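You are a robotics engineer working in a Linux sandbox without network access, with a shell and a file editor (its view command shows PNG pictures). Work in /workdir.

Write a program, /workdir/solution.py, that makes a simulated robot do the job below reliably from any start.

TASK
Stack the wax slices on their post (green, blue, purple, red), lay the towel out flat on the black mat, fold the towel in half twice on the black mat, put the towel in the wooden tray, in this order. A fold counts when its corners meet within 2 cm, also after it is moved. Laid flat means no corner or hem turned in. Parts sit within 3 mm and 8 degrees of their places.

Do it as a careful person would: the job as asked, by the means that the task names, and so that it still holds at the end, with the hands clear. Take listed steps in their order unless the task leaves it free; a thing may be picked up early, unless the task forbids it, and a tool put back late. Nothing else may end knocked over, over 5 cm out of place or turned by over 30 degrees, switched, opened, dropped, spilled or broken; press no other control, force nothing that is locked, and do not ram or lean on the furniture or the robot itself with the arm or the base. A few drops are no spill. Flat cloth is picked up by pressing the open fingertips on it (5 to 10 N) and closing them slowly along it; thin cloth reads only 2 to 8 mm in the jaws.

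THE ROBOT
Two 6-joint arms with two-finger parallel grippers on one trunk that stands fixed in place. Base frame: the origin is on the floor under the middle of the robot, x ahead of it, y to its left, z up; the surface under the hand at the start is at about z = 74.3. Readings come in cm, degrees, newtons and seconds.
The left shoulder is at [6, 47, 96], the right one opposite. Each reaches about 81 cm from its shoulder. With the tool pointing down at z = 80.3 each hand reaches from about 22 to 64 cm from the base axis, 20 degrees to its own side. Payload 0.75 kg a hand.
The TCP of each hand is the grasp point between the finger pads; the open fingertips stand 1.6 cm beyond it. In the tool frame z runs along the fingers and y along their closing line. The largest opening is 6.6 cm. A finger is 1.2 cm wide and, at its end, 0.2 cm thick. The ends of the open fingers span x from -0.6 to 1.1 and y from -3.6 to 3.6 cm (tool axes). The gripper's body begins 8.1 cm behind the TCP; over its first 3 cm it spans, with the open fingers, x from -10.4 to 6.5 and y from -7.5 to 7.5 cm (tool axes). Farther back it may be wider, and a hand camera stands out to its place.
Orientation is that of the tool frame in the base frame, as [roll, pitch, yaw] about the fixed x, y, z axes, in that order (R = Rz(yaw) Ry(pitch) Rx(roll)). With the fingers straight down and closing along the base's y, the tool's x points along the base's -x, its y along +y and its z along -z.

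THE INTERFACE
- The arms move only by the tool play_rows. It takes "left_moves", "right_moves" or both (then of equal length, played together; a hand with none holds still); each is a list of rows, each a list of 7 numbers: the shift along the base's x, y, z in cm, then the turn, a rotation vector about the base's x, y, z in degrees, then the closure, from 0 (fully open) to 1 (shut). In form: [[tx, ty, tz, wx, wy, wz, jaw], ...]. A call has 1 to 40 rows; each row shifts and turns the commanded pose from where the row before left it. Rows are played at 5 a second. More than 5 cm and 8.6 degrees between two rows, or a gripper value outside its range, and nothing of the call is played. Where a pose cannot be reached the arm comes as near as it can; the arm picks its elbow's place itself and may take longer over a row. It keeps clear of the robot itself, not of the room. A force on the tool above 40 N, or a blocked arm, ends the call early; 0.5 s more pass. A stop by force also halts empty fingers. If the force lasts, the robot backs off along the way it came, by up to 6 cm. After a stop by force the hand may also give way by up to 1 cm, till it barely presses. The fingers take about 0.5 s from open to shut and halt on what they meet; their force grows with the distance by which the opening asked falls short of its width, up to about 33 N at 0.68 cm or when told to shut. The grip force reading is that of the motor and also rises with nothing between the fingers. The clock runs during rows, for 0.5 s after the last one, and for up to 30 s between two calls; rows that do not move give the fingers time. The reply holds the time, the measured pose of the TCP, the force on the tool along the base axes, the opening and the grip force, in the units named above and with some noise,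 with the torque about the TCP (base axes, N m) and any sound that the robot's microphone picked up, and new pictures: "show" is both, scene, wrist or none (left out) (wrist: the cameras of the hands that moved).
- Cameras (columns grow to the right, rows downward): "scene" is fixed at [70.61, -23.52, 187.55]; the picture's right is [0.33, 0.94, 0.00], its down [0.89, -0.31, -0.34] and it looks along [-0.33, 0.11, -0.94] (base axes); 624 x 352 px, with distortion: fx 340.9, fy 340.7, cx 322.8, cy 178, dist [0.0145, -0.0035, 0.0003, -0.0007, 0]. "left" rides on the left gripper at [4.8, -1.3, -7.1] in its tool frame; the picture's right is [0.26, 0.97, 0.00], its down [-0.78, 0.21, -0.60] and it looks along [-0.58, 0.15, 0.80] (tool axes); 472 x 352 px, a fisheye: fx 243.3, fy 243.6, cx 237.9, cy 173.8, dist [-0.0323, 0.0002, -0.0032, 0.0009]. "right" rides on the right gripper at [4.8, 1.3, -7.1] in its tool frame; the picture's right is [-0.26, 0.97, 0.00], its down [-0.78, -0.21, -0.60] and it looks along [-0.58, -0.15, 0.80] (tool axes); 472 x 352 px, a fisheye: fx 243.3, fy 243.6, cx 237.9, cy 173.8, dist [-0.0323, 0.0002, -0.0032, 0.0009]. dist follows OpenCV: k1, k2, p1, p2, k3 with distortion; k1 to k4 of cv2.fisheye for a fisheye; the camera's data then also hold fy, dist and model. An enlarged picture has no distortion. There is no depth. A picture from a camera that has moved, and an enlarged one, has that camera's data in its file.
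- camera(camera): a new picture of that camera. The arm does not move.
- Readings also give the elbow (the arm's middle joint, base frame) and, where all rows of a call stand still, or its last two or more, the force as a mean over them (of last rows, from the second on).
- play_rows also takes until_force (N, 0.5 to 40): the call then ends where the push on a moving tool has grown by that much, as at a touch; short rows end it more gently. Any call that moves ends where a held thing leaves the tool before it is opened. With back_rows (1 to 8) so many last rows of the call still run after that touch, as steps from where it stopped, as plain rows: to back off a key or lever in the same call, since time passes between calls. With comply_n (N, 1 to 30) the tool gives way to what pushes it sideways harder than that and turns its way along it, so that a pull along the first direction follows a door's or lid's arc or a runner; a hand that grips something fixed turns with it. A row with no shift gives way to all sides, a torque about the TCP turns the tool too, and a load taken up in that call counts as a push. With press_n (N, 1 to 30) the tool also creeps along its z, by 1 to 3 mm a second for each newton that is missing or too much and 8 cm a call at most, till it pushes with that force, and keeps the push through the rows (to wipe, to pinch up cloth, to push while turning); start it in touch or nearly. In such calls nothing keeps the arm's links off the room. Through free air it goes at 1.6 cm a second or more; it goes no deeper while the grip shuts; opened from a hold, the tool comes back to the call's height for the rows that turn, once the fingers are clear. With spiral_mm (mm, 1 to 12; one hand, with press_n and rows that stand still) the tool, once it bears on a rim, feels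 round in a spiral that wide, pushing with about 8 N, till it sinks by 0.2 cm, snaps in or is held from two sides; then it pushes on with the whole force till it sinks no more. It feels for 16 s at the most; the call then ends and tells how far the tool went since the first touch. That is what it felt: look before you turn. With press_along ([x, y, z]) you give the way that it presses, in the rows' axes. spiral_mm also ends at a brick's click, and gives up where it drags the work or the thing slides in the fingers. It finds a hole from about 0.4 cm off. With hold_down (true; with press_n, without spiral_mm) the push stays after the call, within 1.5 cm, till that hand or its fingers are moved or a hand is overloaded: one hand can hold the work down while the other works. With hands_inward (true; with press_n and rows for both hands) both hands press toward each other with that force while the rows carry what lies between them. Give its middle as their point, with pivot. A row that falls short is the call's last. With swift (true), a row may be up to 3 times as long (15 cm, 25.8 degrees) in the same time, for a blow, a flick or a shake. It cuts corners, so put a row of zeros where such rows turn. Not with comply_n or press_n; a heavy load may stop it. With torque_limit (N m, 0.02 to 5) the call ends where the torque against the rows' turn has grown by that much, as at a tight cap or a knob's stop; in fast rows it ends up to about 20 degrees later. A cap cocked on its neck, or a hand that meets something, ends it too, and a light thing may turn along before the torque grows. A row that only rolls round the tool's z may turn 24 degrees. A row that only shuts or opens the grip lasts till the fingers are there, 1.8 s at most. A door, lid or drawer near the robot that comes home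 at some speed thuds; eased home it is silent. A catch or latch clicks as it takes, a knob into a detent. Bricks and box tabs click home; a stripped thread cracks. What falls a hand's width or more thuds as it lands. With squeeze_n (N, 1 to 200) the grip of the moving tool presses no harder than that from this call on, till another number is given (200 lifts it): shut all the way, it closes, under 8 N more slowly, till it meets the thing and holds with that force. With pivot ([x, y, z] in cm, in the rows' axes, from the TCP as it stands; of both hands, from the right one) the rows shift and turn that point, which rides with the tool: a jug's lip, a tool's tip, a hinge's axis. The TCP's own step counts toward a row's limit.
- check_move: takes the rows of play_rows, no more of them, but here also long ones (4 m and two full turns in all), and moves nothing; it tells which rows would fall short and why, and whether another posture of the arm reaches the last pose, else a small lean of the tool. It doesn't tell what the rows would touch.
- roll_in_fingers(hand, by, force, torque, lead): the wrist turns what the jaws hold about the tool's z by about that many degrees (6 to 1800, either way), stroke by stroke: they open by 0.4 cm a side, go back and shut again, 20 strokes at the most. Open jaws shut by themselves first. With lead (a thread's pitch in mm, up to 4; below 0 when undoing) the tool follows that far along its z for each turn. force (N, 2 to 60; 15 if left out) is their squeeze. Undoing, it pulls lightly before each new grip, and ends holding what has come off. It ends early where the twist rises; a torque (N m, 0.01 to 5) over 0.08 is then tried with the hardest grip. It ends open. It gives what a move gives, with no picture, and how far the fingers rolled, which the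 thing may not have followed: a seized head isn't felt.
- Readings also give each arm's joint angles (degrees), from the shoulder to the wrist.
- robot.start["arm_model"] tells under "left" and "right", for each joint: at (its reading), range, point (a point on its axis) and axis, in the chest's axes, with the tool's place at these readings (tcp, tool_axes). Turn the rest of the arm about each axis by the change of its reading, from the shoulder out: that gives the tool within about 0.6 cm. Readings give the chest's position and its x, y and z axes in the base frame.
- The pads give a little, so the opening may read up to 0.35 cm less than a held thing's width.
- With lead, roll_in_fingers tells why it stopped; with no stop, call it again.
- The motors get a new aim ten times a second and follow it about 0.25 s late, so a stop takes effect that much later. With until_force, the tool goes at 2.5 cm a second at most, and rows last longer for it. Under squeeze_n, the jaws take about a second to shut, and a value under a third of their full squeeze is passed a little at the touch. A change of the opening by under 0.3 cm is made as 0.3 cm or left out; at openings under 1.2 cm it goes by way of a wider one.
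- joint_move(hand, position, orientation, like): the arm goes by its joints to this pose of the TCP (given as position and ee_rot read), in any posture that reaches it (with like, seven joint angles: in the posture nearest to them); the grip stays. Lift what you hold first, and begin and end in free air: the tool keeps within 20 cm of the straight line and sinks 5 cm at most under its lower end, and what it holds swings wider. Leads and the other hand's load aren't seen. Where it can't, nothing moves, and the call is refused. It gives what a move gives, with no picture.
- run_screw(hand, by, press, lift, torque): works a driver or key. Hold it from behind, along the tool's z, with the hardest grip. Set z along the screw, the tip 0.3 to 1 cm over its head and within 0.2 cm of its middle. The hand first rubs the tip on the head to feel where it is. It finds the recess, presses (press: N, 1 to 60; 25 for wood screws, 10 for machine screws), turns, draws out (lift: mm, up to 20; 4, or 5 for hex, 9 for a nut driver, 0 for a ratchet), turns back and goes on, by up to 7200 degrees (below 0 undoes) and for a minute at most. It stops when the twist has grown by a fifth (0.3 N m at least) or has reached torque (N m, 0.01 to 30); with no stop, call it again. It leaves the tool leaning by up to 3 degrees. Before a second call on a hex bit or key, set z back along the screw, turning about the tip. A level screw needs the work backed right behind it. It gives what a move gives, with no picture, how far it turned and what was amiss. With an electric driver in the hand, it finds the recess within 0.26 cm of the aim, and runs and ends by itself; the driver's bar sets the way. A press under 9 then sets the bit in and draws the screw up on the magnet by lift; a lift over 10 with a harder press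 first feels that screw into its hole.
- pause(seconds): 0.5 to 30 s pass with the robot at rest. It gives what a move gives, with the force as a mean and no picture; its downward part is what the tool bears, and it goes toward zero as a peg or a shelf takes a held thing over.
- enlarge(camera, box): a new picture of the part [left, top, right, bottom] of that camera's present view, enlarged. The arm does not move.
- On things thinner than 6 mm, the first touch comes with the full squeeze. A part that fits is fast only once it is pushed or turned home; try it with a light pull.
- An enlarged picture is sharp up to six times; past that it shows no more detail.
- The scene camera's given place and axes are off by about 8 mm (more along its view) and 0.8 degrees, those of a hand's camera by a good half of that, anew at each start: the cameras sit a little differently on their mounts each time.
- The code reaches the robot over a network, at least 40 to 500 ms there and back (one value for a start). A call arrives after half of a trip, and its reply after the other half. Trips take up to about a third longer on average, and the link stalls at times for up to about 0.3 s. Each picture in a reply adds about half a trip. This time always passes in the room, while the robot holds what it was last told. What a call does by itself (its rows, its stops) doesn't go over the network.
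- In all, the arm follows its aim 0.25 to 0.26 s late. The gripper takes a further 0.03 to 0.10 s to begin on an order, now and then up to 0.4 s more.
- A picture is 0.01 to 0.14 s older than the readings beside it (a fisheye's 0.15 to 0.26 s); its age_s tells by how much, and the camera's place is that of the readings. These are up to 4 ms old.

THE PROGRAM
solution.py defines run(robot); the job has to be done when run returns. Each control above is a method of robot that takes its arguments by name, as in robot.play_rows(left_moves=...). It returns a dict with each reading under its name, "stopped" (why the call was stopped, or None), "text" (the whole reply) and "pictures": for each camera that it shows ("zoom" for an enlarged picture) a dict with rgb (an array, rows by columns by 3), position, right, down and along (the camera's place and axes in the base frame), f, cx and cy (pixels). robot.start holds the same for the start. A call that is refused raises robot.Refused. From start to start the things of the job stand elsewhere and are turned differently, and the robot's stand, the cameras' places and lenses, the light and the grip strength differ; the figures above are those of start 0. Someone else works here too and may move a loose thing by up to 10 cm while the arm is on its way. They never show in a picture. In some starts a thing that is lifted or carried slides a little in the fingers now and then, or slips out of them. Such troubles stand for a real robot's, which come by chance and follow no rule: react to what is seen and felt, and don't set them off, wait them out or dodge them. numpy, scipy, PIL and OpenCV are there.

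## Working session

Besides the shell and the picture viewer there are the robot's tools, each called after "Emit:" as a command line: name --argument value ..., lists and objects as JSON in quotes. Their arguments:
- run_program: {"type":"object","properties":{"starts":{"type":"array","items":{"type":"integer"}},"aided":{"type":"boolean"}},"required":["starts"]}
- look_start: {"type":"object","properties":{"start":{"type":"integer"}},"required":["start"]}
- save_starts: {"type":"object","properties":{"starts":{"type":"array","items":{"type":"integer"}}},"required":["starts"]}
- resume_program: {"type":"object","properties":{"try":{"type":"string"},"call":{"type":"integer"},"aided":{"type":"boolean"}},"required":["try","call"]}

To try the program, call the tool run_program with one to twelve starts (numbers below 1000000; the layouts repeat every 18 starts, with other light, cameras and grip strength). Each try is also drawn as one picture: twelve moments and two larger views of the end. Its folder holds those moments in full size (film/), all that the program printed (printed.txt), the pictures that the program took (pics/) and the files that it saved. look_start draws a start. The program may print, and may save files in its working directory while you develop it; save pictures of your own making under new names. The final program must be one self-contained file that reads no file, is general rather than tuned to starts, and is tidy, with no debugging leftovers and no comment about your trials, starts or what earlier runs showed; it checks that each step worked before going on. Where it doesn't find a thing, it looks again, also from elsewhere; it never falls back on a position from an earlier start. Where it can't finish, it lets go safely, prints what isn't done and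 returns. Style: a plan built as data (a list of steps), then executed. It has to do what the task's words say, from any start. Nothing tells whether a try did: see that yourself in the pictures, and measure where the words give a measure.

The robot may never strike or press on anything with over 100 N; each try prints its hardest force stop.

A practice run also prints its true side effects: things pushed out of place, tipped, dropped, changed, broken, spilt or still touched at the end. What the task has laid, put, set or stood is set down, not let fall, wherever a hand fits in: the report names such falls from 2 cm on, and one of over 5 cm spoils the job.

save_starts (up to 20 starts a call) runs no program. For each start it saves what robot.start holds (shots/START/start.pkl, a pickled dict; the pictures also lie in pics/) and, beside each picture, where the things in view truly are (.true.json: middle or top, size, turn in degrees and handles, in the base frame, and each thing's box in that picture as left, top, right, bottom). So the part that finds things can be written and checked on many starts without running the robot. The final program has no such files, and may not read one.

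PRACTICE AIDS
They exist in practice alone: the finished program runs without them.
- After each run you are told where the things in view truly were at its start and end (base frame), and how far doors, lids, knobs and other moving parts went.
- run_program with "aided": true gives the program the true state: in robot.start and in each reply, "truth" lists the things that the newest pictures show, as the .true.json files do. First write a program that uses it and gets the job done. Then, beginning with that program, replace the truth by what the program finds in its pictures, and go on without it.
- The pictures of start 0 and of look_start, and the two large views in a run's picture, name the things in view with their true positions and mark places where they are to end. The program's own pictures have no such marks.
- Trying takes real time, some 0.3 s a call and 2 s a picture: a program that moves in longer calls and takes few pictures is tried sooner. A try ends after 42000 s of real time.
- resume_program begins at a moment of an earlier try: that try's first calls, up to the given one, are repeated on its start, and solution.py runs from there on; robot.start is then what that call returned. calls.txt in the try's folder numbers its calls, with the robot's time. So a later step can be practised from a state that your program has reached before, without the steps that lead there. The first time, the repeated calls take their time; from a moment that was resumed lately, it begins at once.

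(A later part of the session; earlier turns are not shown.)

```bash
cd /workdir; cat src/f_towel.py
```

```text
# ---------------------------------------------------------------- handling cloth

# how far inside the border the inner finger lands, opening, tilt toward the cloth, push (N),
# and how far the hand slides inward for each centimetre that a finger closes
Style = namedtuple("Style", "bite opening tilt press slide")
ONE_LAYER = (Style(2.9, 4.0, 5, 8, 0.9), Style(3.6, 5.2, 10, 10, 0.9), Style(4.8, 6.4, 5, 8, 0.5))
TWO_LAYERS = (Style(2.8, 4.0, 12, 8, 1.0), Style(3.0, 4.6, 12, 10, 1.0))
FOUR_LAYERS = (Style(4.0, 6.2, 30, 4, 1.0), Style(4.6, 6.6, 24, 7, 1.0))


def holds_cloth(arm):
    return arm.command.opening == 0 and 0.06 < arm.reading.opening


def look_at_mat(rig):
    """The outline of the towel on and round the mat, or None."""
    low, high = rig.mat.middle - 29, rig.mat.middle + 29
    view = rig.look(at=[at_height(corner, MAT_TOP) for corner in Rectangle(rig.mat.middle, (48, 52), 0).corners])
    return towel_in(view, low, high, CLOTH_TOP)


class Pinch:
    """A pinch of the cloth at a spot of its border; pose is None where the arm cannot make it."""

    def __init__(self, rig, arm, spot, inward, facing, styles=ONE_LAYER, at_corner=True):
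        self.rig, self.arm, self.spot, self.inward, self.facing = rig, arm, spot, inward, facing
        self.styles, self.at_corner = styles, at_corner
        self.plan(styles[0])

    def plan(self, style):
        """Chooses the pose, best one that closes straight inward and faces as wished."""
        self.style, self.cost, self.pose = style, math.inf, None
        half = style.opening / 2 * heading(style.tilt)
        for skew, way in itertools.product(sorted(range(-60, 61, 10), key=abs)[:13 if self.at_corner else 3], (-90, 90)):
            along = heading(bearing(self.inward) + skew)
            cost = (skew / 45) ** 2 + (wrap(bearing(along) + way - self.facing) / 150) ** 2
            if cost >= self.cost:
                continue
            place = at_height(self.spot + style.bite * unit(self.inward + 0.6 * along) - half[0] * along,
                              MAT_TOP + TOUCH + max(half[1], 0.25))
            poses = (Pose(place, tool_axes(bearing(along) + way, lean), style.opening).tipped(along, style.tilt)
                     for lean in sorted(range(-20, 43, 2), key=abs))
            pose = self.arm.easiest(poses, 2.5)
            room = min(self.rig.clearance(pose.backed(distance)) for distance in (0, 4, 8))
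            cost += 2 * (1 + pose.axes[2, 2]) + max(2 - room, 0) * self.at_corner
            cost += max(0.3 - pose.clearance(self.rig.tub_rim), 0)
            if cost < self.cost and self.arm.strain(pose) == 0 and room > 0.5:
                self.cost, self.pose, self.along = cost, pose, along

    def correct(self, view):
        """Moves the pinch to where the hand's camera sees the spot; tells whether it is still there."""
        towel = towel_in(view, self.spot - 8, self.spot + 8, CLOTH_TOP, 0.08, 2.7)
        spot = towel and (towel.corner_like if self.at_corner else towel.edge_like)(self.spot, self.inward, 2.5)
        print("CORRECT", self.arm.name, self.spot, spot)
        if spot is not None:
            self.spot, self.pose = spot, self.pose.but(shift=at_height(spot - self.spot, 0))
        return spot is not None or bool(towel and towel.edge_like(self.spot, self.inward, 2.0) is not None)


def touch_down(rig, poses):
    """Sets the open fingertips down lightly."""
    rig.follow({arm: [pose.but(shift=1.8 * UP)] * 2 for arm, pose in poses.items()}, step=2.5)
    for arm in poses:
        arm.take_up_lag()
    rig.follow({arm: [pose.but(shift=-0.5 * UP)] for arm, pose in poses.items()}, step=1.2)


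def closing(pose, slide):
    """Poses that shut the jaws; the lower finger keeps its height and the hand slides as given."""
    way = pose.opening / 2 * at_height(slide, -abs(pose.axes[2, 1]))
    return [pose, pose] + [pose.but(opening=0, shift=part * way) for part in (0.3, 0.6, 0.85, 1, 1)]


def shut_and_lift(rig, slides, press):
    """Shuts the fingers on the cloth and lifts it a little."""
    rig.follow({arm: closing(arm.aim, slide) for arm, slide in slides.items()},
               press_n=press, press_along=[0, 0, -1], squeeze_n=30)
    rig.follow({arm: [arm.aim.but(shift=4.5 * UP)] for arm in slides}, step=1.5, squeeze_n=200)
    for arm in slides:
        arm.take_up_lag()


def pick(rig, *pinches):
    """Makes the pinches, in their next style where one misses; tells whether all hold."""
    for attempt, style in enumerate(pinches[0].styles):
        for pinch in pinches:
            pinch.plan(style)
        if not (all(pinch.pose for pinch in pinches) and hover(rig, {pinch.arm: pinch.pose for pinch in pinches})
                and all(pinch.correct(rig.look(pinch.arm)) for pinch in pinches)):
            return False
        touch_down(rig, {pinch.arm: pinch.pose for pinch in pinches})
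        if any(pinch.arm.pose.place[2] > pinch.pose.place[2] + 1.3 for pinch in pinches):
            rig.follow({pinch.arm: [pinch.pose.backed(8)] for pinch in pinches})
            return False
        for pinch in pinches:
            pinch.hold = pinch.arm.pose.place[:2] + style.opening / 2 * heading(style.tilt)[0] * pinch.along
        slide = style.slide * heading(style.tilt)[0]
        shut_and_lift(rig, {pinch.arm: slide * pinch.along for pinch in pinches}, style.press)
        for pinch in pinches:
            print("HOLD", attempt, pinch.arm.name, pinch.hold - pinch.spot, pinch.along, pinch.arm.reading.opening)
        pinches = [pinch for pinch in pinches if not holds_cloth(pinch.arm)]
        if not pinches:
            return True
    return False


def release_pose(rig, arm, place, facing, inward, best_tilt=28):
    """The pose at a place in which held cloth best leans outward, so that its border falls that way."""
    def drawback(angles):
        swing, lean, tilt = angles
        return (swing / 25) ** 2 + (lean / 25) ** 2 + ((best_tilt - tilt) / 20) ** 2

    choices = itertools.product((-24, -12, 0, 12, 24), range(-40, 41, 8), range(best_tilt, -36, -7))
    poses = (Pose(place, tool_axes(facing + swing, lean), 0).tipped(inward, tilt)
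             for swing, lean, tilt in sorted(choices, key=drawback))
    return rig.easiest(arm, poses, rig.tub_rim)


def lower(rig, poses):
    """Lowers held cloth onto the poses."""
    for height in (0.9, 0):
        for arm in poses:
            arm.take_up_lag()
        rig.follow({arm: [pose.but(shift=height * UP)] * 2 for arm, pose in poses.items()}, step=1.3)


def lifted(pose):
    return [pose, pose.but(shift=4 * UP), pose.but(shift=9 * UP)]


def set_down(rig, poses, widest=FULL_OPENING):
    """Sets held cloth down and lets go; the lower finger keeps its height as it opens."""
    lower(rig, poses)
    paths = {arm: [pose.but(opening=opening, shift=(0.5 + opening / 2 * abs(pose.axes[2, 1])) * UP)
                   for opening in np.linspace(1.8, widest, 4)] for arm, pose in poses.items()}
    rig.follow({arm: [*path, path[-1]] for arm, path in paths.items()})
    rig.follow({arm: lifted(arm.aim) for arm in poses}, step=1.5)


def smooth_down(rig, arm, pose, outward):
    """Sets held cloth down; the inner finger stays while the outer one strokes its border flat."""
    lower(rig, {arm: pose})
    stroke = np.sign(pose.axes[:2, 1] @ outward) * pose.axes[:, 1]
    rig.go(arm, *[pose.but(opening=opening, shift=min(opening + 0.6, 5.6) / 2 * stroke + 0.3 * UP)
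                  for opening in (0, *np.linspace(1.3, 5.6, 8), 5.6)])
    rig.go(arm, *lifted(arm.aim), step=1.5)


def let_go(rig):
    """Lowers what the hands hold to the table and opens them."""
    for arm in rig.arms:
        if holds_cloth(arm):
            rig.go(arm, arm.reaching(at_height(arm.pose.place, CLOTH_TOP + 3), 0, arm.pose.facing, most=45), step=3)
    rig.follow({arm: [arm.aim.but(opening=FULL_OPENING)] * 2 for arm in rig.arms})
    park(rig)


# ---------------------------------------------------------------- laying the towel flat

TENSION = 1.8       # how much farther apart than just taut the soft arms are sent


def near_edge(rig):
    return rig.mat.middle[0] - MAT_SIZE[0] / 2


def middle_line(rig):
    """The y, as nearly between the arms as can be, on which the towel's length fits on the mat."""
    return np.clip(-10, rig.mat.middle[1] - 2.2, rig.mat.middle[1] + 2.2)


def look_for_heap(rig):
    """The outline of the towel anywhere on the table: from above, else from the hands."""
    park(rig)
    views = (rig.look(arm) for arm in (None, *rig.arms))
    heap = next(filter(None, (towel_in(view, (10, -70), (100, 90), HEAP_TOP, 0.4)
                              for view in itertools.chain(views, side_views(rig)))), None)
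    if heap is None:
        raise Failure("the towel is not to be seen")
    return heap


def pick_from_heap(rig, attempt):
    """Pinches the towel's top layer with one hand, near its border."""
    heap = look_for_heap(rig)
    arm = rig.left if heap.box.middle[1] > 0 else rig.right
    rig.go(arm, *[arm.viewing(at_height(heap.box.middle, HEAP_TOP), 36)] * 4, step=4.5)
    heap = towel_in(rig.look(arm), heap.box.middle - 28, heap.box.middle + 28, HEAP_TOP, 0.2)
    if heap is None:
        return
    inner = Rectangle(heap.box.middle, np.maximum(heap.box.size - 6.5 - 1.5 * (attempt % 4), 0.5), heap.box.yaw)
    wish = min(inner.corners, key=lambda corner: length(corner - arm.shoulder[:2]))
    spots = sorted((wish + step for step in itertools.product(range(-16, 17), repeat=2)),
                   key=lambda spot: length(spot - wish) + 10 * max(1.5 - heap.depth(spot), 0))
    height = TRAY_FLOOR + 1.4 if rig.tray.outside(wish) < 0 else CLOTH_TOP
    pose = rig.easiest(arm, (arm.reaching(at_height(spot, height), 3.8, bearing(inner.middle - wish), most=30)
                             for spot in spots[:150]))
    if hover(rig, {arm: pose}):
        touch_down(rig, {arm: pose})
        shut_and_lift(rig, {arm: np.zeros(2)}, 7)


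def trail(rig, arm):
    """Lets the towel hang from one hand and draws it over the mat; returns the way it was drawn, or None."""
    here, near = arm.pose.place, near_edge(rig)
    start = np.array([near + 7, -arm.side * 17 + 0.3 * rig.mat.middle[1], MAT_TOP + 45])
    end = np.array([near + 21, arm.side * 17 + 0.6 * rig.mat.middle[1], MAT_TOP + 15])
    way = [arm.reaching(at_height(here, max(here[2], 98)), 0, lean=20), arm.reaching(at_height(here, 126), 0, lean=50),
           arm.reaching([min(here[0], near + 26), rig.mat.middle[1] / 2, 125], 0, lean=50),
           *[arm.reaching(start, 0, lean=40)] * 3, arm.reaching(end, 0, lean=20)]
    return None if rig.go(arm, *way, step=3.8) else unit((end - start)[:2])


def pick_tail(rig, holder, arm):
    """Pinches the end of the towel that trails behind the holding hand; tells whether both hands hold."""
    park(rig, [arm])
    drawn = trail(rig, holder)
    towel = drawn is not None and look_at_mat(rig)
    if not towel or not towel.corners:
        return False
    pinches = {corner: Pinch(rig, arm, corner.place, corner.inward, -arm.side * 20) for corner in towel.corners}
    tail = min(pinches, key=lambda corner: pinches[corner].cost + corner.place @ drawn - 5 * corner.neatness)
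    return pick(rig, pinches[tail]) and holds_cloth(holder)


def pair_merit(a, b):
    """How likely two tips are the ends of one of the towel's edges, best of a long one."""
    span, way = length(b.place - a.place), unit(b.place - a.place)
    merit = 1.2 * math.exp(-((span - TOWEL_LENGTH + 1) / 6) ** 2) + span / 100
    for corner, toward in ((a, way), (b, -way)):
        off = min(abs(wrap(bearing(edge) - bearing(toward))) for edge in corner.edges)
        merit += corner.neatness * (0.6 + math.exp(-(off / 22) ** 2)) + (150 - corner.angle) / 300
    return merit


def choose_pair(rig, towel):
    """Pinch poses for both hands at the two most promising tips of the towel, or None."""
    best, choice = -math.inf, None
    for a in towel.corners:
        for b in towel.corners:
            across = a.place - b.place
            if length(across) < 20 or abs(wrap(bearing(across) - 90)) > 100 or pair_merit(a, b) < best:
                continue
            pinches = [Pinch(rig, arm, corner.place, corner.inward, bearing(across) - 90 - arm.side * 80)
                       for arm, corner in zip(rig.arms, (a, b))]
            merit = pair_merit(a, b) - 0.12 * sum(pinch.cost for pinch in pinches)
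            if merit > best:
                best, choice = merit, pinches
    return choice


def abreast(rig, waypoints):
    """Paths of both hands through (x, height over the mat, distance between the hands, turn toward each other)."""
    return {arm: [arm.reaching([x, middle_line(rig) + arm.side * span / 2, MAT_TOP + height], 0, -arm.side * facing,
                               lean=min(height, 20)) for x, height, span, facing in waypoints] for arm in rig.arms}


def hand_span(rig):
    return length(rig.left.pose.place - rig.right.pose.place)


def stretch(rig):
    """Holds the towel up between both hands and draws it taut; tells whether they hold it well apart."""
    near, span = near_edge(rig), max(hand_span(rig) - 1, 20)
    x = np.clip((rig.left.pose.place[0] + rig.right.pose.place[0]) / 2, near + 6, near + 18)
    paths = abreast(rig, [(x, 30, span - 4, 80), *[(near + 5, 35, span - slack, 80) for slack in (4, 3, 2, 1, 0)]])
    if rig.follow({arm: [arm.aim.but(shift=5 * UP), *path] for arm, path in paths.items()}):
        return False
    for _ in range(2):
        rig.follow(abreast(rig, [(near + 5, 35, 43, 80)]), step=0.5, until_force=6)
        print("PULL", span, hand_span(rig))
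        if not TOWEL_WIDTH - 1 < hand_span(rig) < TOWEL_LENGTH - 4.5:
            break
    print("TAUT", hand_span(rig))
    return all(map(holds_cloth, rig.arms)) and hand_span(rig) > TOWEL_WIDTH + 0.5


def lay(rig):
    """Drags the towel that hangs between the hands over the table's edge onto the mat."""
    near, span = near_edge(rig), min(hand_span(rig) + TENSION, 37)
    end = near + TOWEL_WIDTH + 1.2
    if not rig.follow(abreast(rig, [(near - 6, 31, span, 80), (near - 6, 28, span, 80), (near + 7, 19, span, 75),
                                    (end - 7, 7, span, 55), (end - 1.5, 3, span, 45)]), step=3):
        set_down(rig, {arm: release_pose(rig, arm, pose.place, pose.facing, heading(-arm.side * 135))
                       for arm, (pose,) in abreast(rig, [(end, 1.1, span, 45)]).items()})


def lies_flat(rig):
    """Whether the whole towel is seen, with four square corners, all on the mat."""
    park(rig)
    towel = rig.towel = look_at_mat(rig)
    if towel:
        print("FLAT?", towel.box.size, round(towel.box.yaw), round(towel.area), [(*c.place.round(1).tolist(), c.square) for c in towel.corners])
    return bool(towel and sum(corner.square for corner in towel.corners) == 4 and abs(towel.box.yaw) > 75
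                and towel.area > 0.95 * TOWEL_LENGTH * TOWEL_WIDTH and rig.mat.outside(towel.points).max() < 0)


def lay_flat(rig):
    """Takes the towel up by ever better tips and lays it down again till it lies flat."""
    better, pairs_left, heap_picks = rig.left, 0, itertools.count()
    rig.layings += 1
    for _ in range(24):
        holding = [arm for arm in rig.arms if holds_cloth(arm)]
        if len(holding) == 2:
            if stretch(rig):
                lay(rig)
            elif all(map(holds_cloth, rig.arms)):
                other = rig.other(better)
                rig.go(other, *[other.aim.but(opening=FULL_OPENING)] * 3)
        elif holding:
            better, pairs_left = rig.other(holding[0]), 4
            if not pick_tail(rig, holding[0], better):
                let_go(rig)
        elif lies_flat(rig):
            return True
        else:
            spread = rig.towel and rig.towel.area > 400 and rig.mat.outside(rig.towel.box.middle) < 0
            pair = spread and pairs_left and choose_pair(rig, rig.towel)
            pairs_left = pairs_left - 1 if pair and pick(rig, *pair) else 0
            if not pair:
                pick_from_heap(rig, next(heap_picks))
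    return False


# ---------------------------------------------------------------- folding

# Where the hands let go, from where the corners would meet at once: the cloth draws back a little,
# and the inner layer of the second fold comes out longer than the outer one.
FIRST_FOLD_LEADS = np.array([[-0.1, 0.55], [0.0, 0.9]])
SECOND_FOLD_LEAD = np.array([0.1, 0.55])


def own_corners(towel):
    """The tips at the corners of a rectangular outline along y: far right, far left, near left, near right."""
    box = Rectangle(towel.box.middle, towel.box.size, 90 + wrap(towel.box.yaw - 90, 180))
    return [min(towel.corners, key=lambda tip: length(tip.place - corner)) for corner in box.corners]


def mirrored(offset, inward, onto):
    """What becomes of an offset from a corner when the corner is turned over onto another."""
    return length(offset) * heading(bearing(onto) + bearing(inward) - bearing(offset))


def first_fold(rig):
    """Lays the far corners on the near ones."""
    far_right, far_left, near_left, near_right = own_corners(rig.towel)
    targets = {Pinch(rig, arm, a.place, a.inward, -arm.side * 45): b
               for arm, a, b in ((rig.left, far_left, near_left), (rig.right, far_right, near_right))}
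    if not all(pinch.pose for pinch in targets) or not pick(rig, *targets):
        return False

    def goals(places):
        poses = {}
        for place, lead, (pinch, target) in zip(places, FIRST_FOLD_LEADS, targets.items()):
            place = place + lead + 0.9 * mirrored(pinch.hold - pinch.spot, pinch.inward, target.inward)
            inward = mirrored(pinch.along, pinch.inward, target.inward)
            facing = bearing(inward) + bearing(pinch.along) - pinch.pose.facing
            poses[pinch.arm] = release_pose(rig, pinch.arm, at_height(place, MAT_TOP + 1.6), facing, inward)
        return poses

    places = [target.place + [0.6, 0] for target in targets.values()]
    rig.follow({arm: [Leg(arm, arm.aim, goal).at(part).but(shift=height * UP)
                      for part, height in ((0.2, 4), (0.5, 8), (0.75, 5.5), (0.88, 2.5), (0.88, 2.5))]
                for arm, goal in goals(places).items()}, step=2)
    for i, (pinch, target) in enumerate(targets.items()):
        below = towel_in(rig.look(pinch.arm), target.place - 8, target.place + 8, CLOTH_TOP, 0.08, 2.2)
        seen = below and below.corner_like(target.place, target.inward, 2.0)
        print("TARGET", target.place, seen)
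        if seen is not None:
            places[i] = seen
    set_down(rig, goals(places))
    rig.covered = {arm: [place] for arm, place in zip(rig.arms, places)}
    return True


def end_of_strip(outline, corner, inward):
    """The middle of the end of the folded strip that has the given near corner."""
    guess = corner + TOWEL_WIDTH / 4 * heading(wrap(bearing(inward) + 90, 180))
    middle = outline.edge_like(guess, inward, 3.0)
    return guess if middle is None else middle


def second_fold(rig):
    """Takes both layers of the strip's right end by their middle and lays them on its left end."""
    arm, left, right = rig.right, rig.bunches[rig.left], rig.bunches[rig.right]
    way = unit(left.middle - right.middle)
    pinch = Pinch(rig, arm, end_of_strip(right.outline, right.middle, way), way, 0, TWO_LAYERS, at_corner=False)
    if not pick(rig, pinch):
        return False
    if not 0.34 < arm.reading.opening < 0.56:
        set_down(rig, {arm: release_pose(rig, arm, at_height(pinch.hold, MAT_TOP + 1.3), pinch.pose.facing, way)})
        return False
    depth = (pinch.hold - right.middle) @ way
    goal = end_of_strip(left.outline, left.middle, -way)
    upright = Pose(pinch.pose.place, tool_axes(pinch.pose.facing, 8), 0)
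    drag = next(d for d in range(40) if not arm.strain(upright.but(place=at_height(goal - (2 + d) * way, MAT_TOP + 2.3))))
    print("DRAG", drag)
    if drag:
        rig.go(arm, arm.aim.but(place=at_height(pinch.spot - (drag - 4.5) * way, MAT_TOP + 5.5)), step=2)
        before, left = left, look_at_corners(rig, {rig.left: (left.tip - drag * way, left.inward)})[rig.left]
        left.add_covered(before.places + left.tip - before.tip)
        way = unit(left.middle - right.middle + drag * way)
        goal = end_of_strip(left.outline, left.middle, -way)
    rig.go(arm, *[upright.but(place=at_height(goal - back * way, MAT_TOP + height))
                  for back, height in ((27, 9.5), (18, 12), (11, 9), (7, 5.5), (7, 5.5))], step=2)
    below = towel_in(rig.look(arm), goal - 10, goal + 10, CLOTH_TOP, 0.08, 2.2)
    seen = below and below.edge_like(goal, -way, 2.5)
    print("TARGET", goal, seen)
    print("SLANT", left.middle, right.middle, way, np.array([depth]))
    goal = (goal if seen is None else seen) + SECOND_FOLD_LEAD + 0.8 * ((left.middle - goal) @ way - depth) * way
    smooth_down(rig, arm, release_pose(rig, arm, at_height(goal, MAT_TOP + 2.3), pinch.pose.facing, -way, 14), way)
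    rig.covered = {rig.left: left.places}
    return True


def corners_meet(rig, spots, limit):
    """Whether the corners at each spot meet; the margin for errors of sight shrinks with each new beginning."""
    rig.bunches = look_at_corners(rig, spots)
    for arm, bunch in rig.bunches.items():
        bunch.add_covered(rig.covered.get(arm, ()))
        print("GAP", arm.name, round(bunch.gap, 2), np.round(rig.covered.get(arm, ()), 2).tolist())
    return all(bunch.gap < limit + 0.04 * rig.layings for bunch in rig.bunches.values())


def near_corner(towel, side):
    """The near corner of an outline's rectangle on the left (1) or right (-1), and the way inward from it."""
    inward = heading(wrap(towel.box.yaw, 90) - 45 * side)
    return min(towel.box.corners, key=lambda corner: corner @ inward), inward


def is_folded(rig, size, sides, limit):
    """Whether the towel lies on the mat as a rectangle of a size whose corners meet on the given sides."""
    park(rig)
    towel = rig.towel = look_at_mat(rig)
    if towel:
        print("FOLDED?", size, towel.box.size, round(towel.box.yaw), round(towel.area), len(towel.corners))
    return bool(towel and len(towel.corners) >= 4 and np.abs(towel.box.size - size).max() < 3.5
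                and towel.area > 0.8 * np.prod(towel.box.size) and rig.mat.outside(towel.points).max() < 0
                and corners_meet(rig, {arm: near_corner(towel, arm.side) for arm in rig.arms if arm.side in sides}, limit))


is_folded_once = partial(is_folded, size=(TOWEL_LENGTH, TOWEL_WIDTH / 2), sides=(1, -1), limit=1.9)
is_folded_twice = partial(is_folded, size=(TOWEL_LENGTH / 2, TOWEL_WIDTH / 2), sides=(1,), limit=1.75)


# ---------------------------------------------------------------- into the tray

def look_for_tray(rig, closely=False):
    """Finds the tray from above, with the hand's camera if that fails or is asked for; returns the last view."""
    arm, area = rig.right, Rectangle(rig.mat.middle + [-3, -38], (44, 32), 0)
    park(rig)
    view = rig.look()
    tray = find_tray(view, area)
    if closely or tray is None:
        area = area if tray is None else Rectangle(tray.middle, (5, 5), 0)
        rig.go(arm, *[arm.viewing(at_height(area.middle, TRAY_RIM), 36)] * 4)
        view = rig.look(arm)
        tray = find_tray(view, area) or tray
    if tray is None:
        raise Failure("the wooden tray is not to be seen")
    print("TRAY", tray.middle, tray.size, tray.yaw)
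    rig.tray, rig.obstacles["tray"] = tray, tray.border(TRAY_RIM)
    return view


def put_in_tray(rig):
    """Drags the folded towel by its closed end over the rim, so that its layers keep their places."""
    look_for_tray(rig, closely=True)
    arm, tray = rig.right, rig.tray
    far_right, far_left, near_left, near_right = (corner.place for corner in own_corners(rig.towel))
    closed, loose = (far_right + near_right) / 2, (far_left + near_left) / 2
    pinch = Pinch(rig, arm, closed, unit(loose - closed), 0, FOUR_LAYERS, at_corner=False)
    if not pick(rig, pinch):
        return False
    way = heading(tray.yaw - 90)
    start = arm.pose.place[:2]
    end = tray.point([np.clip(tray.local(start)[0], -2, 2), 0]) + (tray.size[1] / 2 - 4) * way
    lead = length(end - start)
    guides = np.array([start, start - 0.15 * lead * pinch.along, end - 0.6 * lead * way, end])
    track = np.array([[(1 - t) ** 3, 3 * t * (1 - t) ** 2, 3 * t * t * (1 - t), t ** 3] for t in np.linspace(0, 1, 12)]) @ guides
    poses = [Pose(at_height(place, TRAY_RIM + 2.6), tool_axes(bearing(ahead) + 90), 0)
             for place, ahead in zip(track, np.gradient(track, axis=0))]
    rig.go(arm, *poses, step=1.8)
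    last = poses[-1].tipped(-way, pinch.style.tilt)
    rig.go(arm, last)
    set_down(rig, {arm: last.but(place=at_height(end, TRAY_FLOOR + 1.6))}, 4.6)
    return True


def is_in_tray(rig):
    view, tray = look_for_tray(rig, closely=True), rig.tray
    towel = rig.towel = towel_in(view, tray.middle - 22, tray.middle + 22, TRAY_FLOOR + 1)
    if towel:
        print("INTRAY?", towel.box.size, round(towel.area), tray.outside(towel.points).max(), tray.local(towel.box.middle))
    return bool(towel and towel.area > 150 and tray.outside(towel.points).max() < 3
                and corners_meet(rig, {rig.right: near_corner(towel, 1)}, 1.9))
```

```bash
cd /workdir; cat src/a_geom.py src/b_arms.py
```

```text
import copy
import itertools
import math
import re
from collections import namedtuple
from functools import partial

import cv2
import numpy as np
from scipy import ndimage
from scipy.optimize import least_squares
from scipy.spatial.transform import Rotation

UP = np.array([0.0, 0.0, 1.0])


# ---------------------------------------------------------------- geometry

def unit(v):
    v = np.asarray(v, float)
    return v / max(np.linalg.norm(v), 1e-9)


def length(v):
    return float(np.linalg.norm(v))


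def at_height(p, z):
    return np.array([p[0], p[1], z], float)


def heading(degrees):
    return np.array([math.cos(math.radians(degrees)), math.sin(math.radians(degrees))])


def bearing(v):
    return math.degrees(math.atan2(v[1], v[0]))


def wrap(degrees, period=360.0):
    return (degrees + period / 2) % period - period / 2


def turn(vector):
    """Rotation matrix of a rotation vector in degrees."""
    return Rotation.from_rotvec(np.asarray(vector, float), degrees=True).as_matrix()


def turn_vector(matrix):
    return Rotation.from_matrix(matrix).as_rotvec(degrees=True)


class View:
    """A picture with its camera; axes holds right, down and along as columns."""

    def __init__(self, picture):
        self.rgb = np.asarray(picture["rgb"], np.uint8)
        self.position = np.array(picture["position"], float)
        axes = np.column_stack([picture["right"], picture["down"], picture["along"]])
        self.axes = Rotation.from_matrix(axes).as_matrix()
        self.focal = np.array([picture["f"], picture.get("fy", picture["f"])], float)
        self.centre = np.array([picture["cx"], picture["cy"]], float)
        self.model = picture.get("model")
        self.dist = np.array(picture.get("dist", []), float)

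    def project(self, points):
        """Pixels of base-frame points."""
        p = (np.asarray(points, float) - self.position) @ self.axes
        if self.model == "fisheye":
            r = np.maximum(np.hypot(p[..., 0], p[..., 1]), 1e-9)
            t = np.arctan2(r, p[..., 2])
            bent = t * (1 + sum(k * t ** (2 * i + 2) for i, k in enumerate(self.dist)))
            xy = p[..., :2] * (bent / r)[..., None]
        else:
            xy = p[..., :2] / np.maximum(p[..., 2:], 1e-3)
            if self.dist.size:
                k1, k2, p1, p2, k3 = self.dist
                x, y = np.moveaxis(np.clip(xy, -1.6, 1.6), -1, 0)
                s = x * x + y * y
                gain = 1 + s * (k1 + s * (k2 + s * k3))
                xy = np.stack([x * gain + 2 * p1 * x * y + p2 * (s + 2 * x * x),
                               y * gain + p1 * (s + 2 * y * y) + 2 * p2 * x * y], -1)
        return xy * self.focal + self.centre

    def rays(self, pixels):
        """Unit directions in the base frame through pixels."""
        pixels = np.asarray(pixels, float)
        xy = ((pixels - self.centre) / self.focal).reshape(-1, 2)
        if self.model == "fisheye":
            bent = np.maximum(np.hypot(*xy.T), 1e-9)
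            t = bent.copy()
            for _ in range(8):
                t = bent / (1 + sum(k * t ** (2 * i + 2) for i, k in enumerate(self.dist)))
            d = np.column_stack([xy * (np.sin(t) / bent)[:, None], np.cos(t)])
        else:
            if self.dist.size:
                xy = cv2.undistortPoints(xy[:, None], np.eye(3), self.dist)[:, 0]
            d = np.column_stack([xy, np.ones(len(xy))])
            d /= np.linalg.norm(d, axis=1, keepdims=True)
        return (d @ self.axes.T).reshape(pixels.shape[:-1] + (3,))

    def on_level(self, pixels, z):
        """Where the rays through pixels meet the level plane at height z."""
        d = self.rays(pixels)
        return self.position + d * ((z - self.position[2]) / np.minimum(d[..., 2:], -1e-3))

    def moved(self, change):
        """The same picture with its camera shifted (cm) and turned (degrees) by change[:3], change[3:]."""
        view = copy.copy(self)
        view.position, view.axes = self.position + change[:3], turn(change[3:]) @ self.axes
        return view


def sample(image, pixels):
    """Image values at a two-dimensional array of pixels; zero outside the image."""
    return cv2.remap(image, np.asarray(pixels, np.float32), None, cv2.INTER_LINEAR)


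class TopView:
    """A picture redrawn on a level plane: rows run along the base's x, columns along its y."""

    def __init__(self, view, low, high, z, cell):
        self.low, self.z, self.cell = np.array(low[:2], float), z, cell
        x, y = np.meshgrid(np.arange(low[0], high[0], cell), np.arange(low[1], high[1], cell), indexing="ij")
        self.xy = np.stack([x, y], -1)
        self.pixels = view.project(np.stack([x, y, np.full_like(x, z)], -1))
        self.rgb = sample(view.rgb, self.pixels)
        self.seen = sample(np.ones(view.rgb.shape[:2], np.float32), self.pixels) > 0.99


class Rectangle:
    """A level rectangle; size[0] is measured along the bearing `yaw`."""

    def __init__(self, middle, size, yaw):
        self.middle, self.size, self.yaw = np.array(middle[:2], float), np.array(size, float), yaw
        self.axes = np.array([heading(yaw), heading(yaw + 90)])
        self.corners = self.point(np.array([[-1, -1], [1, -1], [1, 1], [-1, 1]]) * self.size / 2)

    def point(self, local):
        return self.middle + np.asarray(local, float) @ self.axes

    def local(self, points):
        return (np.asarray(points, float)[..., :2] - self.middle) @ self.axes.T

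    def outside(self, points):
        """How far points lie outside the rectangle; below zero inside."""
        return (np.abs(self.local(points)) - self.size / 2).max(-1)

    def border(self, z):
        """Points along the rectangle's sides at a height."""
        return np.array([at_height(a + part * (b - a), z) for a, b in zip(self.corners, np.roll(self.corners, 1, 0))
                         for part in np.arange(12) / 12])


def box_round(point, radius, height=0.0):
    """The corners of an upright box that stands on a point."""
    return [point + corner for corner in itertools.product((-radius, radius), (-radius, radius), (0, height))]


def circle_round(point, radius):
    return np.array([point + at_height(radius * heading(angle), 0) for angle in range(0, 360, 30)])


# ---------------------------------------------------------------- arms

FULL_OPENING = 6.6
FINGERTIPS = np.array([0.3, 0.0, 1.6])      # the middle between the fingertips, in the tool frame
HAND_BOXES = np.array([[[-1.2, -3.5, -4.0], [1.2, 3.5, 0.0]],          # from FINGERTIPS, in the tool frame
                       [[-2.8, -5.5, -9.7], [2.8, 5.5, -4.0]],
                       [[-10.7, -7.5, -15.0], [6.5, 7.5, -8.7]]])
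MAX_ROWS = 40
SPARE_REACH = 1.5


def tool_axes(facing, lean=0.0):
    """Fingers down, closing square to the bearing `facing`, their tips swung toward it by `lean`."""
    return turn(UP * facing) @ turn([0, -lean, 0]) @ np.diag([-1.0, 1.0, -1.0])


class Pose:
    """Place of the middle between the fingertips, axes of the tool and opening of the jaws."""

    def __init__(self, place, axes, opening):
        self.place, self.axes, self.opening = np.array(place, float), axes, opening

    @property
    def tcp(self):
        return self.place - self.axes @ FINGERTIPS

    @property
    def facing(self):
        return bearing(self.axes[:, 1]) - 90

    def but(self, place=None, axes=None, opening=None, shift=(0, 0, 0)):
        return Pose((self.place if place is None else np.array(place, float)) + shift,
                    self.axes if axes is None else axes,
                    self.opening if opening is None else opening)

    def moved(self, change):
        return self.but(shift=change[:3], axes=turn(change[3:]) @ self.axes)

    def tipped(self, toward, angle):
        """The pose with the fingers swung toward a level direction."""
        return self.but(axes=turn(angle * np.cross(at_height(toward, 0), UP)) @ self.axes)

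    def backed(self, distance):
        return self.but(shift=-distance * self.axes[:, 2])

    def clearance(self, points):
        """The least distance from the hand to any of the points."""
        local, boxes = ((points - self.place) @ self.axes)[:, None], HAND_BOXES.copy()
        boxes[0, :, 1] *= max(self.opening, 4) / FULL_OPENING
        return np.maximum(boxes[:, 0] - local, local - boxes[:, 1]).max(-1).min()

    def change_from(self, other):
        return np.r_[self.place - other.place, turn_vector(self.axes @ other.axes.T)]


class Arm:
    """One arm: its build, the errors of its readings, and what it was last told."""

    def __init__(self, name, start):
        self.name, self.side = name, 1 if name == "left" else -1
        model = start["arm_model"][name]
        points = np.array(model["point"], float)
        self.shoulder = points[1] + start["chest position"]
        self.upper, self.fore = length(points[3] - points[1]), length(points[5] - points[3])
        self.tool = length(model["tcp"] - points[5])
        self.joint_errors, self.camera_error = np.zeros(6), np.zeros(3)
        self.update(start)
        camera = View(start["pictures"][name])
        self.camera_place = (camera.position - self.reading.place) @ self.reading.axes
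        self.camera_axes = self.reading.axes.T @ camera.axes
        self.command = self.reading.but(opening=FULL_OPENING)

    def update(self, reply):
        axes = Rotation.from_euler("xyz", reply[self.name + "_ee_rot"], degrees=True).as_matrix()
        self.reading = Pose(reply[self.name + "_position"] + axes @ FINGERTIPS, axes,
                            reply[self.name + "_opening"])
        self.force = np.array(reply[self.name + "_wrist_force"], float)

    @property
    def pose(self):
        """Where the fingertips are."""
        return self.to_true(self.reading)

    @property
    def aim(self):
        """Where the fingertips were told to be."""
        return self.to_true(self.command)

    def take_up_lag(self):
        """Counts further moves from where the hand has really got to."""
        self.command = self.reading.but(opening=self.command.opening)

    def to_true(self, pose):
        return pose.moved(self.jacobian(pose) @ self.joint_errors)

    def to_reading(self, pose):
        guess = pose.moved(-self.jacobian(pose) @ self.joint_errors)
        return pose.moved(-self.jacobian(guess) @ self.joint_errors)

    def outward(self, place):
        """Bearing from the shoulder to a place."""
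        return bearing(np.asarray(place[:2]) - self.shoulder[:2])

    def swing(self, pose):
        """How far the hand is turned about the vertical against the arm."""
        return wrap(pose.facing - self.outward(pose.place))

    def wrist(self, pose):
        return pose.tcp - self.tool * pose.axes[:, 2]

    def elbow(self, wrist):
        reach = wrist - self.shoulder
        spread = (self.upper ** 2 + reach @ reach - self.fore ** 2) / (2 * self.upper * length(reach))
        rise = math.asin(unit(reach)[2]) + math.acos(min(spread, 1))
        return self.shoulder + self.upper * (math.cos(rise) * unit(at_height(reach, 0)) + math.sin(rise) * UP)

    def spare_reach(self, pose):
        """How much farther from the shoulder the wrist could go at its height."""
        reach = self.wrist(pose) - self.shoulder
        lowest = math.radians(10)
        if reach[2] > (self.upper + self.fore) * math.sin(lowest):
            limit = math.sqrt(max((self.upper + self.fore) ** 2 - reach[2] ** 2, 0))
        else:
            drop = self.upper * math.sin(lowest) - reach[2]
            limit = self.upper * math.cos(lowest) + math.sqrt(max(self.fore ** 2 - drop ** 2, 0))
        return limit - length(reach[:2])

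    def strain(self, pose, spare=SPARE_REACH):
        """Zero for an easy pose; grows toward a stretched arm, a straight wrist and the last joint's ends."""
        pose = pose.moved(-self.jacobian(pose) @ self.joint_errors)
        wrist, (_, closing, along) = self.wrist(pose), pose.axes.T
        forearm = unit(wrist - self.elbow(wrist))
        hinge = np.cross(forearm, along)
        bend = bearing([forearm @ along, length(hinge)])
        droop = math.degrees(math.asin(np.clip(hinge @ unit(np.cross(UP, forearm)), -1, 1)))
        roll = self.swing(pose) + wrap(bearing([hinge @ closing, np.cross(closing, hinge) @ along]) - self.swing(pose))
        return (max(spare - self.spare_reach(pose), 0) + max(17 - bend, 4 - droop, 0) / 4
                + max(abs(roll) - 160, abs(self.swing(pose)) - 160, 0) / 8)

    def reaching(self, place, opening, facing=None, lean=0.0, most=90.0, spare=2.5):
        """The pose at a place whose lean is the nearest to `lean` that the arm takes with ease."""
        facing = self.outward(place) if facing is None else facing
        leans = sorted(np.arange(0, max(most, lean) + 1, 2.0), key=lambda angle: abs(angle - lean))
        return self.easiest((Pose(place, tool_axes(facing, angle), opening) for angle in leans), spare)

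    def within_reach(self, pose, spare):
        """The pose, tipped from or toward the shoulder as far as it takes to reach it."""
        out = heading(self.outward(pose.place))
        return self.easiest((pose.tipped(out, angle) for angle in sorted(range(-40, 41, 2), key=abs)), spare)

    def easiest(self, poses, spare):
        """The first of the poses that is no strain, else the one that is the least."""
        strains = {}
        for pose in poses:
            strains[pose] = self.strain(pose, spare)
            if strains[pose] == 0:
                break
        return min(strains, key=strains.get)

    def viewing(self, point, distance, swing=0.0, lean=0):
        """A pose in which the hand's camera has a point at that distance in the free part of its picture."""
        sight = self.camera_place + distance * unit([-0.22, 0, 1])
        turns = (tool_axes(self.outward(point) + swing, angle)
                 for angle in sorted(range(0, 70, 2), key=lambda angle: abs(angle - lean)))
        return self.easiest((Pose(point - axes @ sight, axes, FULL_OPENING) for axes in turns), 3.0)

    def jacobian(self, pose):
        """Shift (cm) and turn (degrees) of the fingertips for one degree of each joint."""
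        wrist = self.wrist(pose)
        elbow = self.elbow(wrist)
        across, forearm, along = unit(np.cross(UP, wrist - self.shoulder)), unit(wrist - elbow), pose.axes[:, 2]
        axes = np.array([UP, across, across, forearm, unit(np.cross(forearm, along) + 0.05 * across), along])
        points = np.array([self.shoulder, self.shoulder, elbow, wrist, wrist, wrist])
        return np.vstack([np.radians(np.cross(axes, pose.place - points)).T, axes.T])

    def reading_at(self, view):
        """The reading of the fingertips that belongs to an uncorrected picture of the hand's camera."""
        axes = view.axes @ self.camera_axes.T
        return Pose(view.position - axes @ self.camera_place, axes, self.reading.opening)

    def camera_at(self, view, pose):
        """A picture with its camera put where it is when the fingertips have the given pose."""
        view = copy.copy(view)
        view.position = pose.place + pose.axes @ (self.camera_place + self.camera_error)
        view.axes = pose.axes @ self.camera_axes
        return view


class Leg:
    """A straight move between two poses that turns the wrist the way its range allows."""

    def __init__(self, arm, start, end):
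        self.start, self.end = start, end
        self.spin = UP * (arm.swing(end) - arm.swing(start) + arm.outward(end.place) - arm.outward(start.place))
        self.tip = turn_vector(turn(-self.spin) @ end.axes @ start.axes.T)

    def rows(self, step, spin):
        return max(math.ceil(max(length(self.end.place - self.start.place) / step,
                                 length(self.spin + self.tip) / spin) - 0.01), 1)

    def at(self, part):
        return self.end.but(shift=(part - 1) * (self.end.place - self.start.place),
                            axes=turn(part * self.spin) @ turn(part * self.tip) @ self.start.axes)


def cut_into_rows(paths, step, spin, spare):
    """The arms' paths, brought within reach, in steps of at most so many centimetres and degrees."""
    tracks = {arm: [arm.aim] for arm in paths}
    for goals in zip(*paths.values()):
        legs = [Leg(arm, tracks[arm][-1], arm.within_reach(goal, spare)) for arm, goal in zip(paths, goals)]
        count = max(leg.rows(step, spin) for leg in legs)
        for track, leg in zip(tracks.values(), legs):
            track += [leg.at(row / count) for row in range(1, count + 1)]
    return {arm: track[1:] for arm, track in tracks.items()}


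def fell_short(reply):
    """The number of the row at which a move ended out of reach, or 0."""
    found = re.search(r"out of reach.*?row (\d+)", reply["text"])
    return int(found[1]) if found else 0


class Rig:
    """The robot: plays waypoints as rows and takes pictures with corrected cameras."""

    def __init__(self, robot):
        self.robot = robot
        self.arms = self.left, self.right = Arm("left", robot.start), Arm("right", robot.start)
        self.lenses = {name: View(picture) for name, picture in robot.start["pictures"].items()}
        self.scene_error = np.zeros(6)
        self.mat = self.post = self.tub_rim = self.tray = self.towel = None
        self.obstacles = {}
        self.bunches, self.covered, self.layings = {}, {}, 0

    def follow(self, paths, step=4.0, spin=7.5, **options):
        """Moves arms through equally long lists of poses; returns why it stopped early, or None."""
        spare = SPARE_REACH
        paths = cut_into_rows(paths, step, spin, spare)
        while any(paths.values()):
            paths = cut_into_rows(paths, 4.7, 8.0, spare)
            reply = self.play({arm: [arm.to_reading(pose) for pose in path[:MAX_ROWS]]
                               for arm, path in paths.items()}, **options)
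            short_row = fell_short(reply)
            spare += 1.5 * bool(short_row)
            if reply["stopped"] or spare > 5:
                return reply["stopped"] or "out of reach"
            paths = {arm: path[short_row:] or path[-1:] if short_row else path[MAX_ROWS:]
                     for arm, path in paths.items()}
        return None

    def other(self, arm):
        return self.arms[arm is self.left]

    def clearance(self, pose, *more_obstacles):
        return min(map(pose.clearance, (*self.obstacles.values(), *more_obstacles)), default=math.inf)

    def easiest(self, arm, poses, *more_obstacles):
        """The first of the poses that is no strain and has room, else the one that comes nearest to that."""
        flaws = {}
        for pose in poses:
            room = min(self.clearance(pose.backed(distance), *more_obstacles) for distance in (0, 5))
            flaws[pose] = arm.strain(pose) + max(1.5 - room, 0)
            if flaws[pose] == 0:
                break
        return min(flaws, key=flaws.get)

    def go(self, arm, *poses, **options):
        return self.follow({arm: poses}, **options)

    def play(self, commands, **options):
        rows = {}
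        for arm, poses in commands.items():
            rows[arm.name + "_moves"] = [
                [*map(float, b.tcp - a.tcp), *map(float, b.change_from(a)[3:]),
                 float(np.clip(1 - b.opening / FULL_OPENING, 0, 1))]
                for a, b in zip([arm.command, *poses], poses)]
        reply = self.robot.play_rows(**rows, **options)
        self.reply = reply
        stopped = reply["stopped"] or fell_short(reply)
        for arm in self.arms:
            arm.update(reply)
        for arm, poses in commands.items():
            arm.command = arm.reading.but(opening=poses[-1].opening) if stopped else poses[-1]
        return reply

    def look(self, arm=None, at=None):
        """A picture of an arm's camera or the scene camera, enlarged round the points `at` if given."""
        name = arm.name if arm else "scene"
        if at is None:
            view = View(self.robot.camera(camera=name)["pictures"][name])
        else:
            lens = self.lenses[name]
            lens = arm.camera_at(lens, arm.pose) if arm else lens.moved(self.scene_error)
            pixels, size = lens.project(np.reshape(at, (-1, 3))), np.array(lens.rgb.shape[1::-1])
            low = np.clip(pixels.min(0), 0, size - 40)
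            box = [*map(int, low), *map(int, np.clip(pixels.max(0), low + 40, size))]
            view = View(self.robot.enlarge(camera=name, box=box)["pictures"]["zoom"])
        if arm is None:
            return view.moved(self.scene_error)
        arm.reading = arm.reading_at(view)
        return arm.camera_at(view, arm.pose)
```

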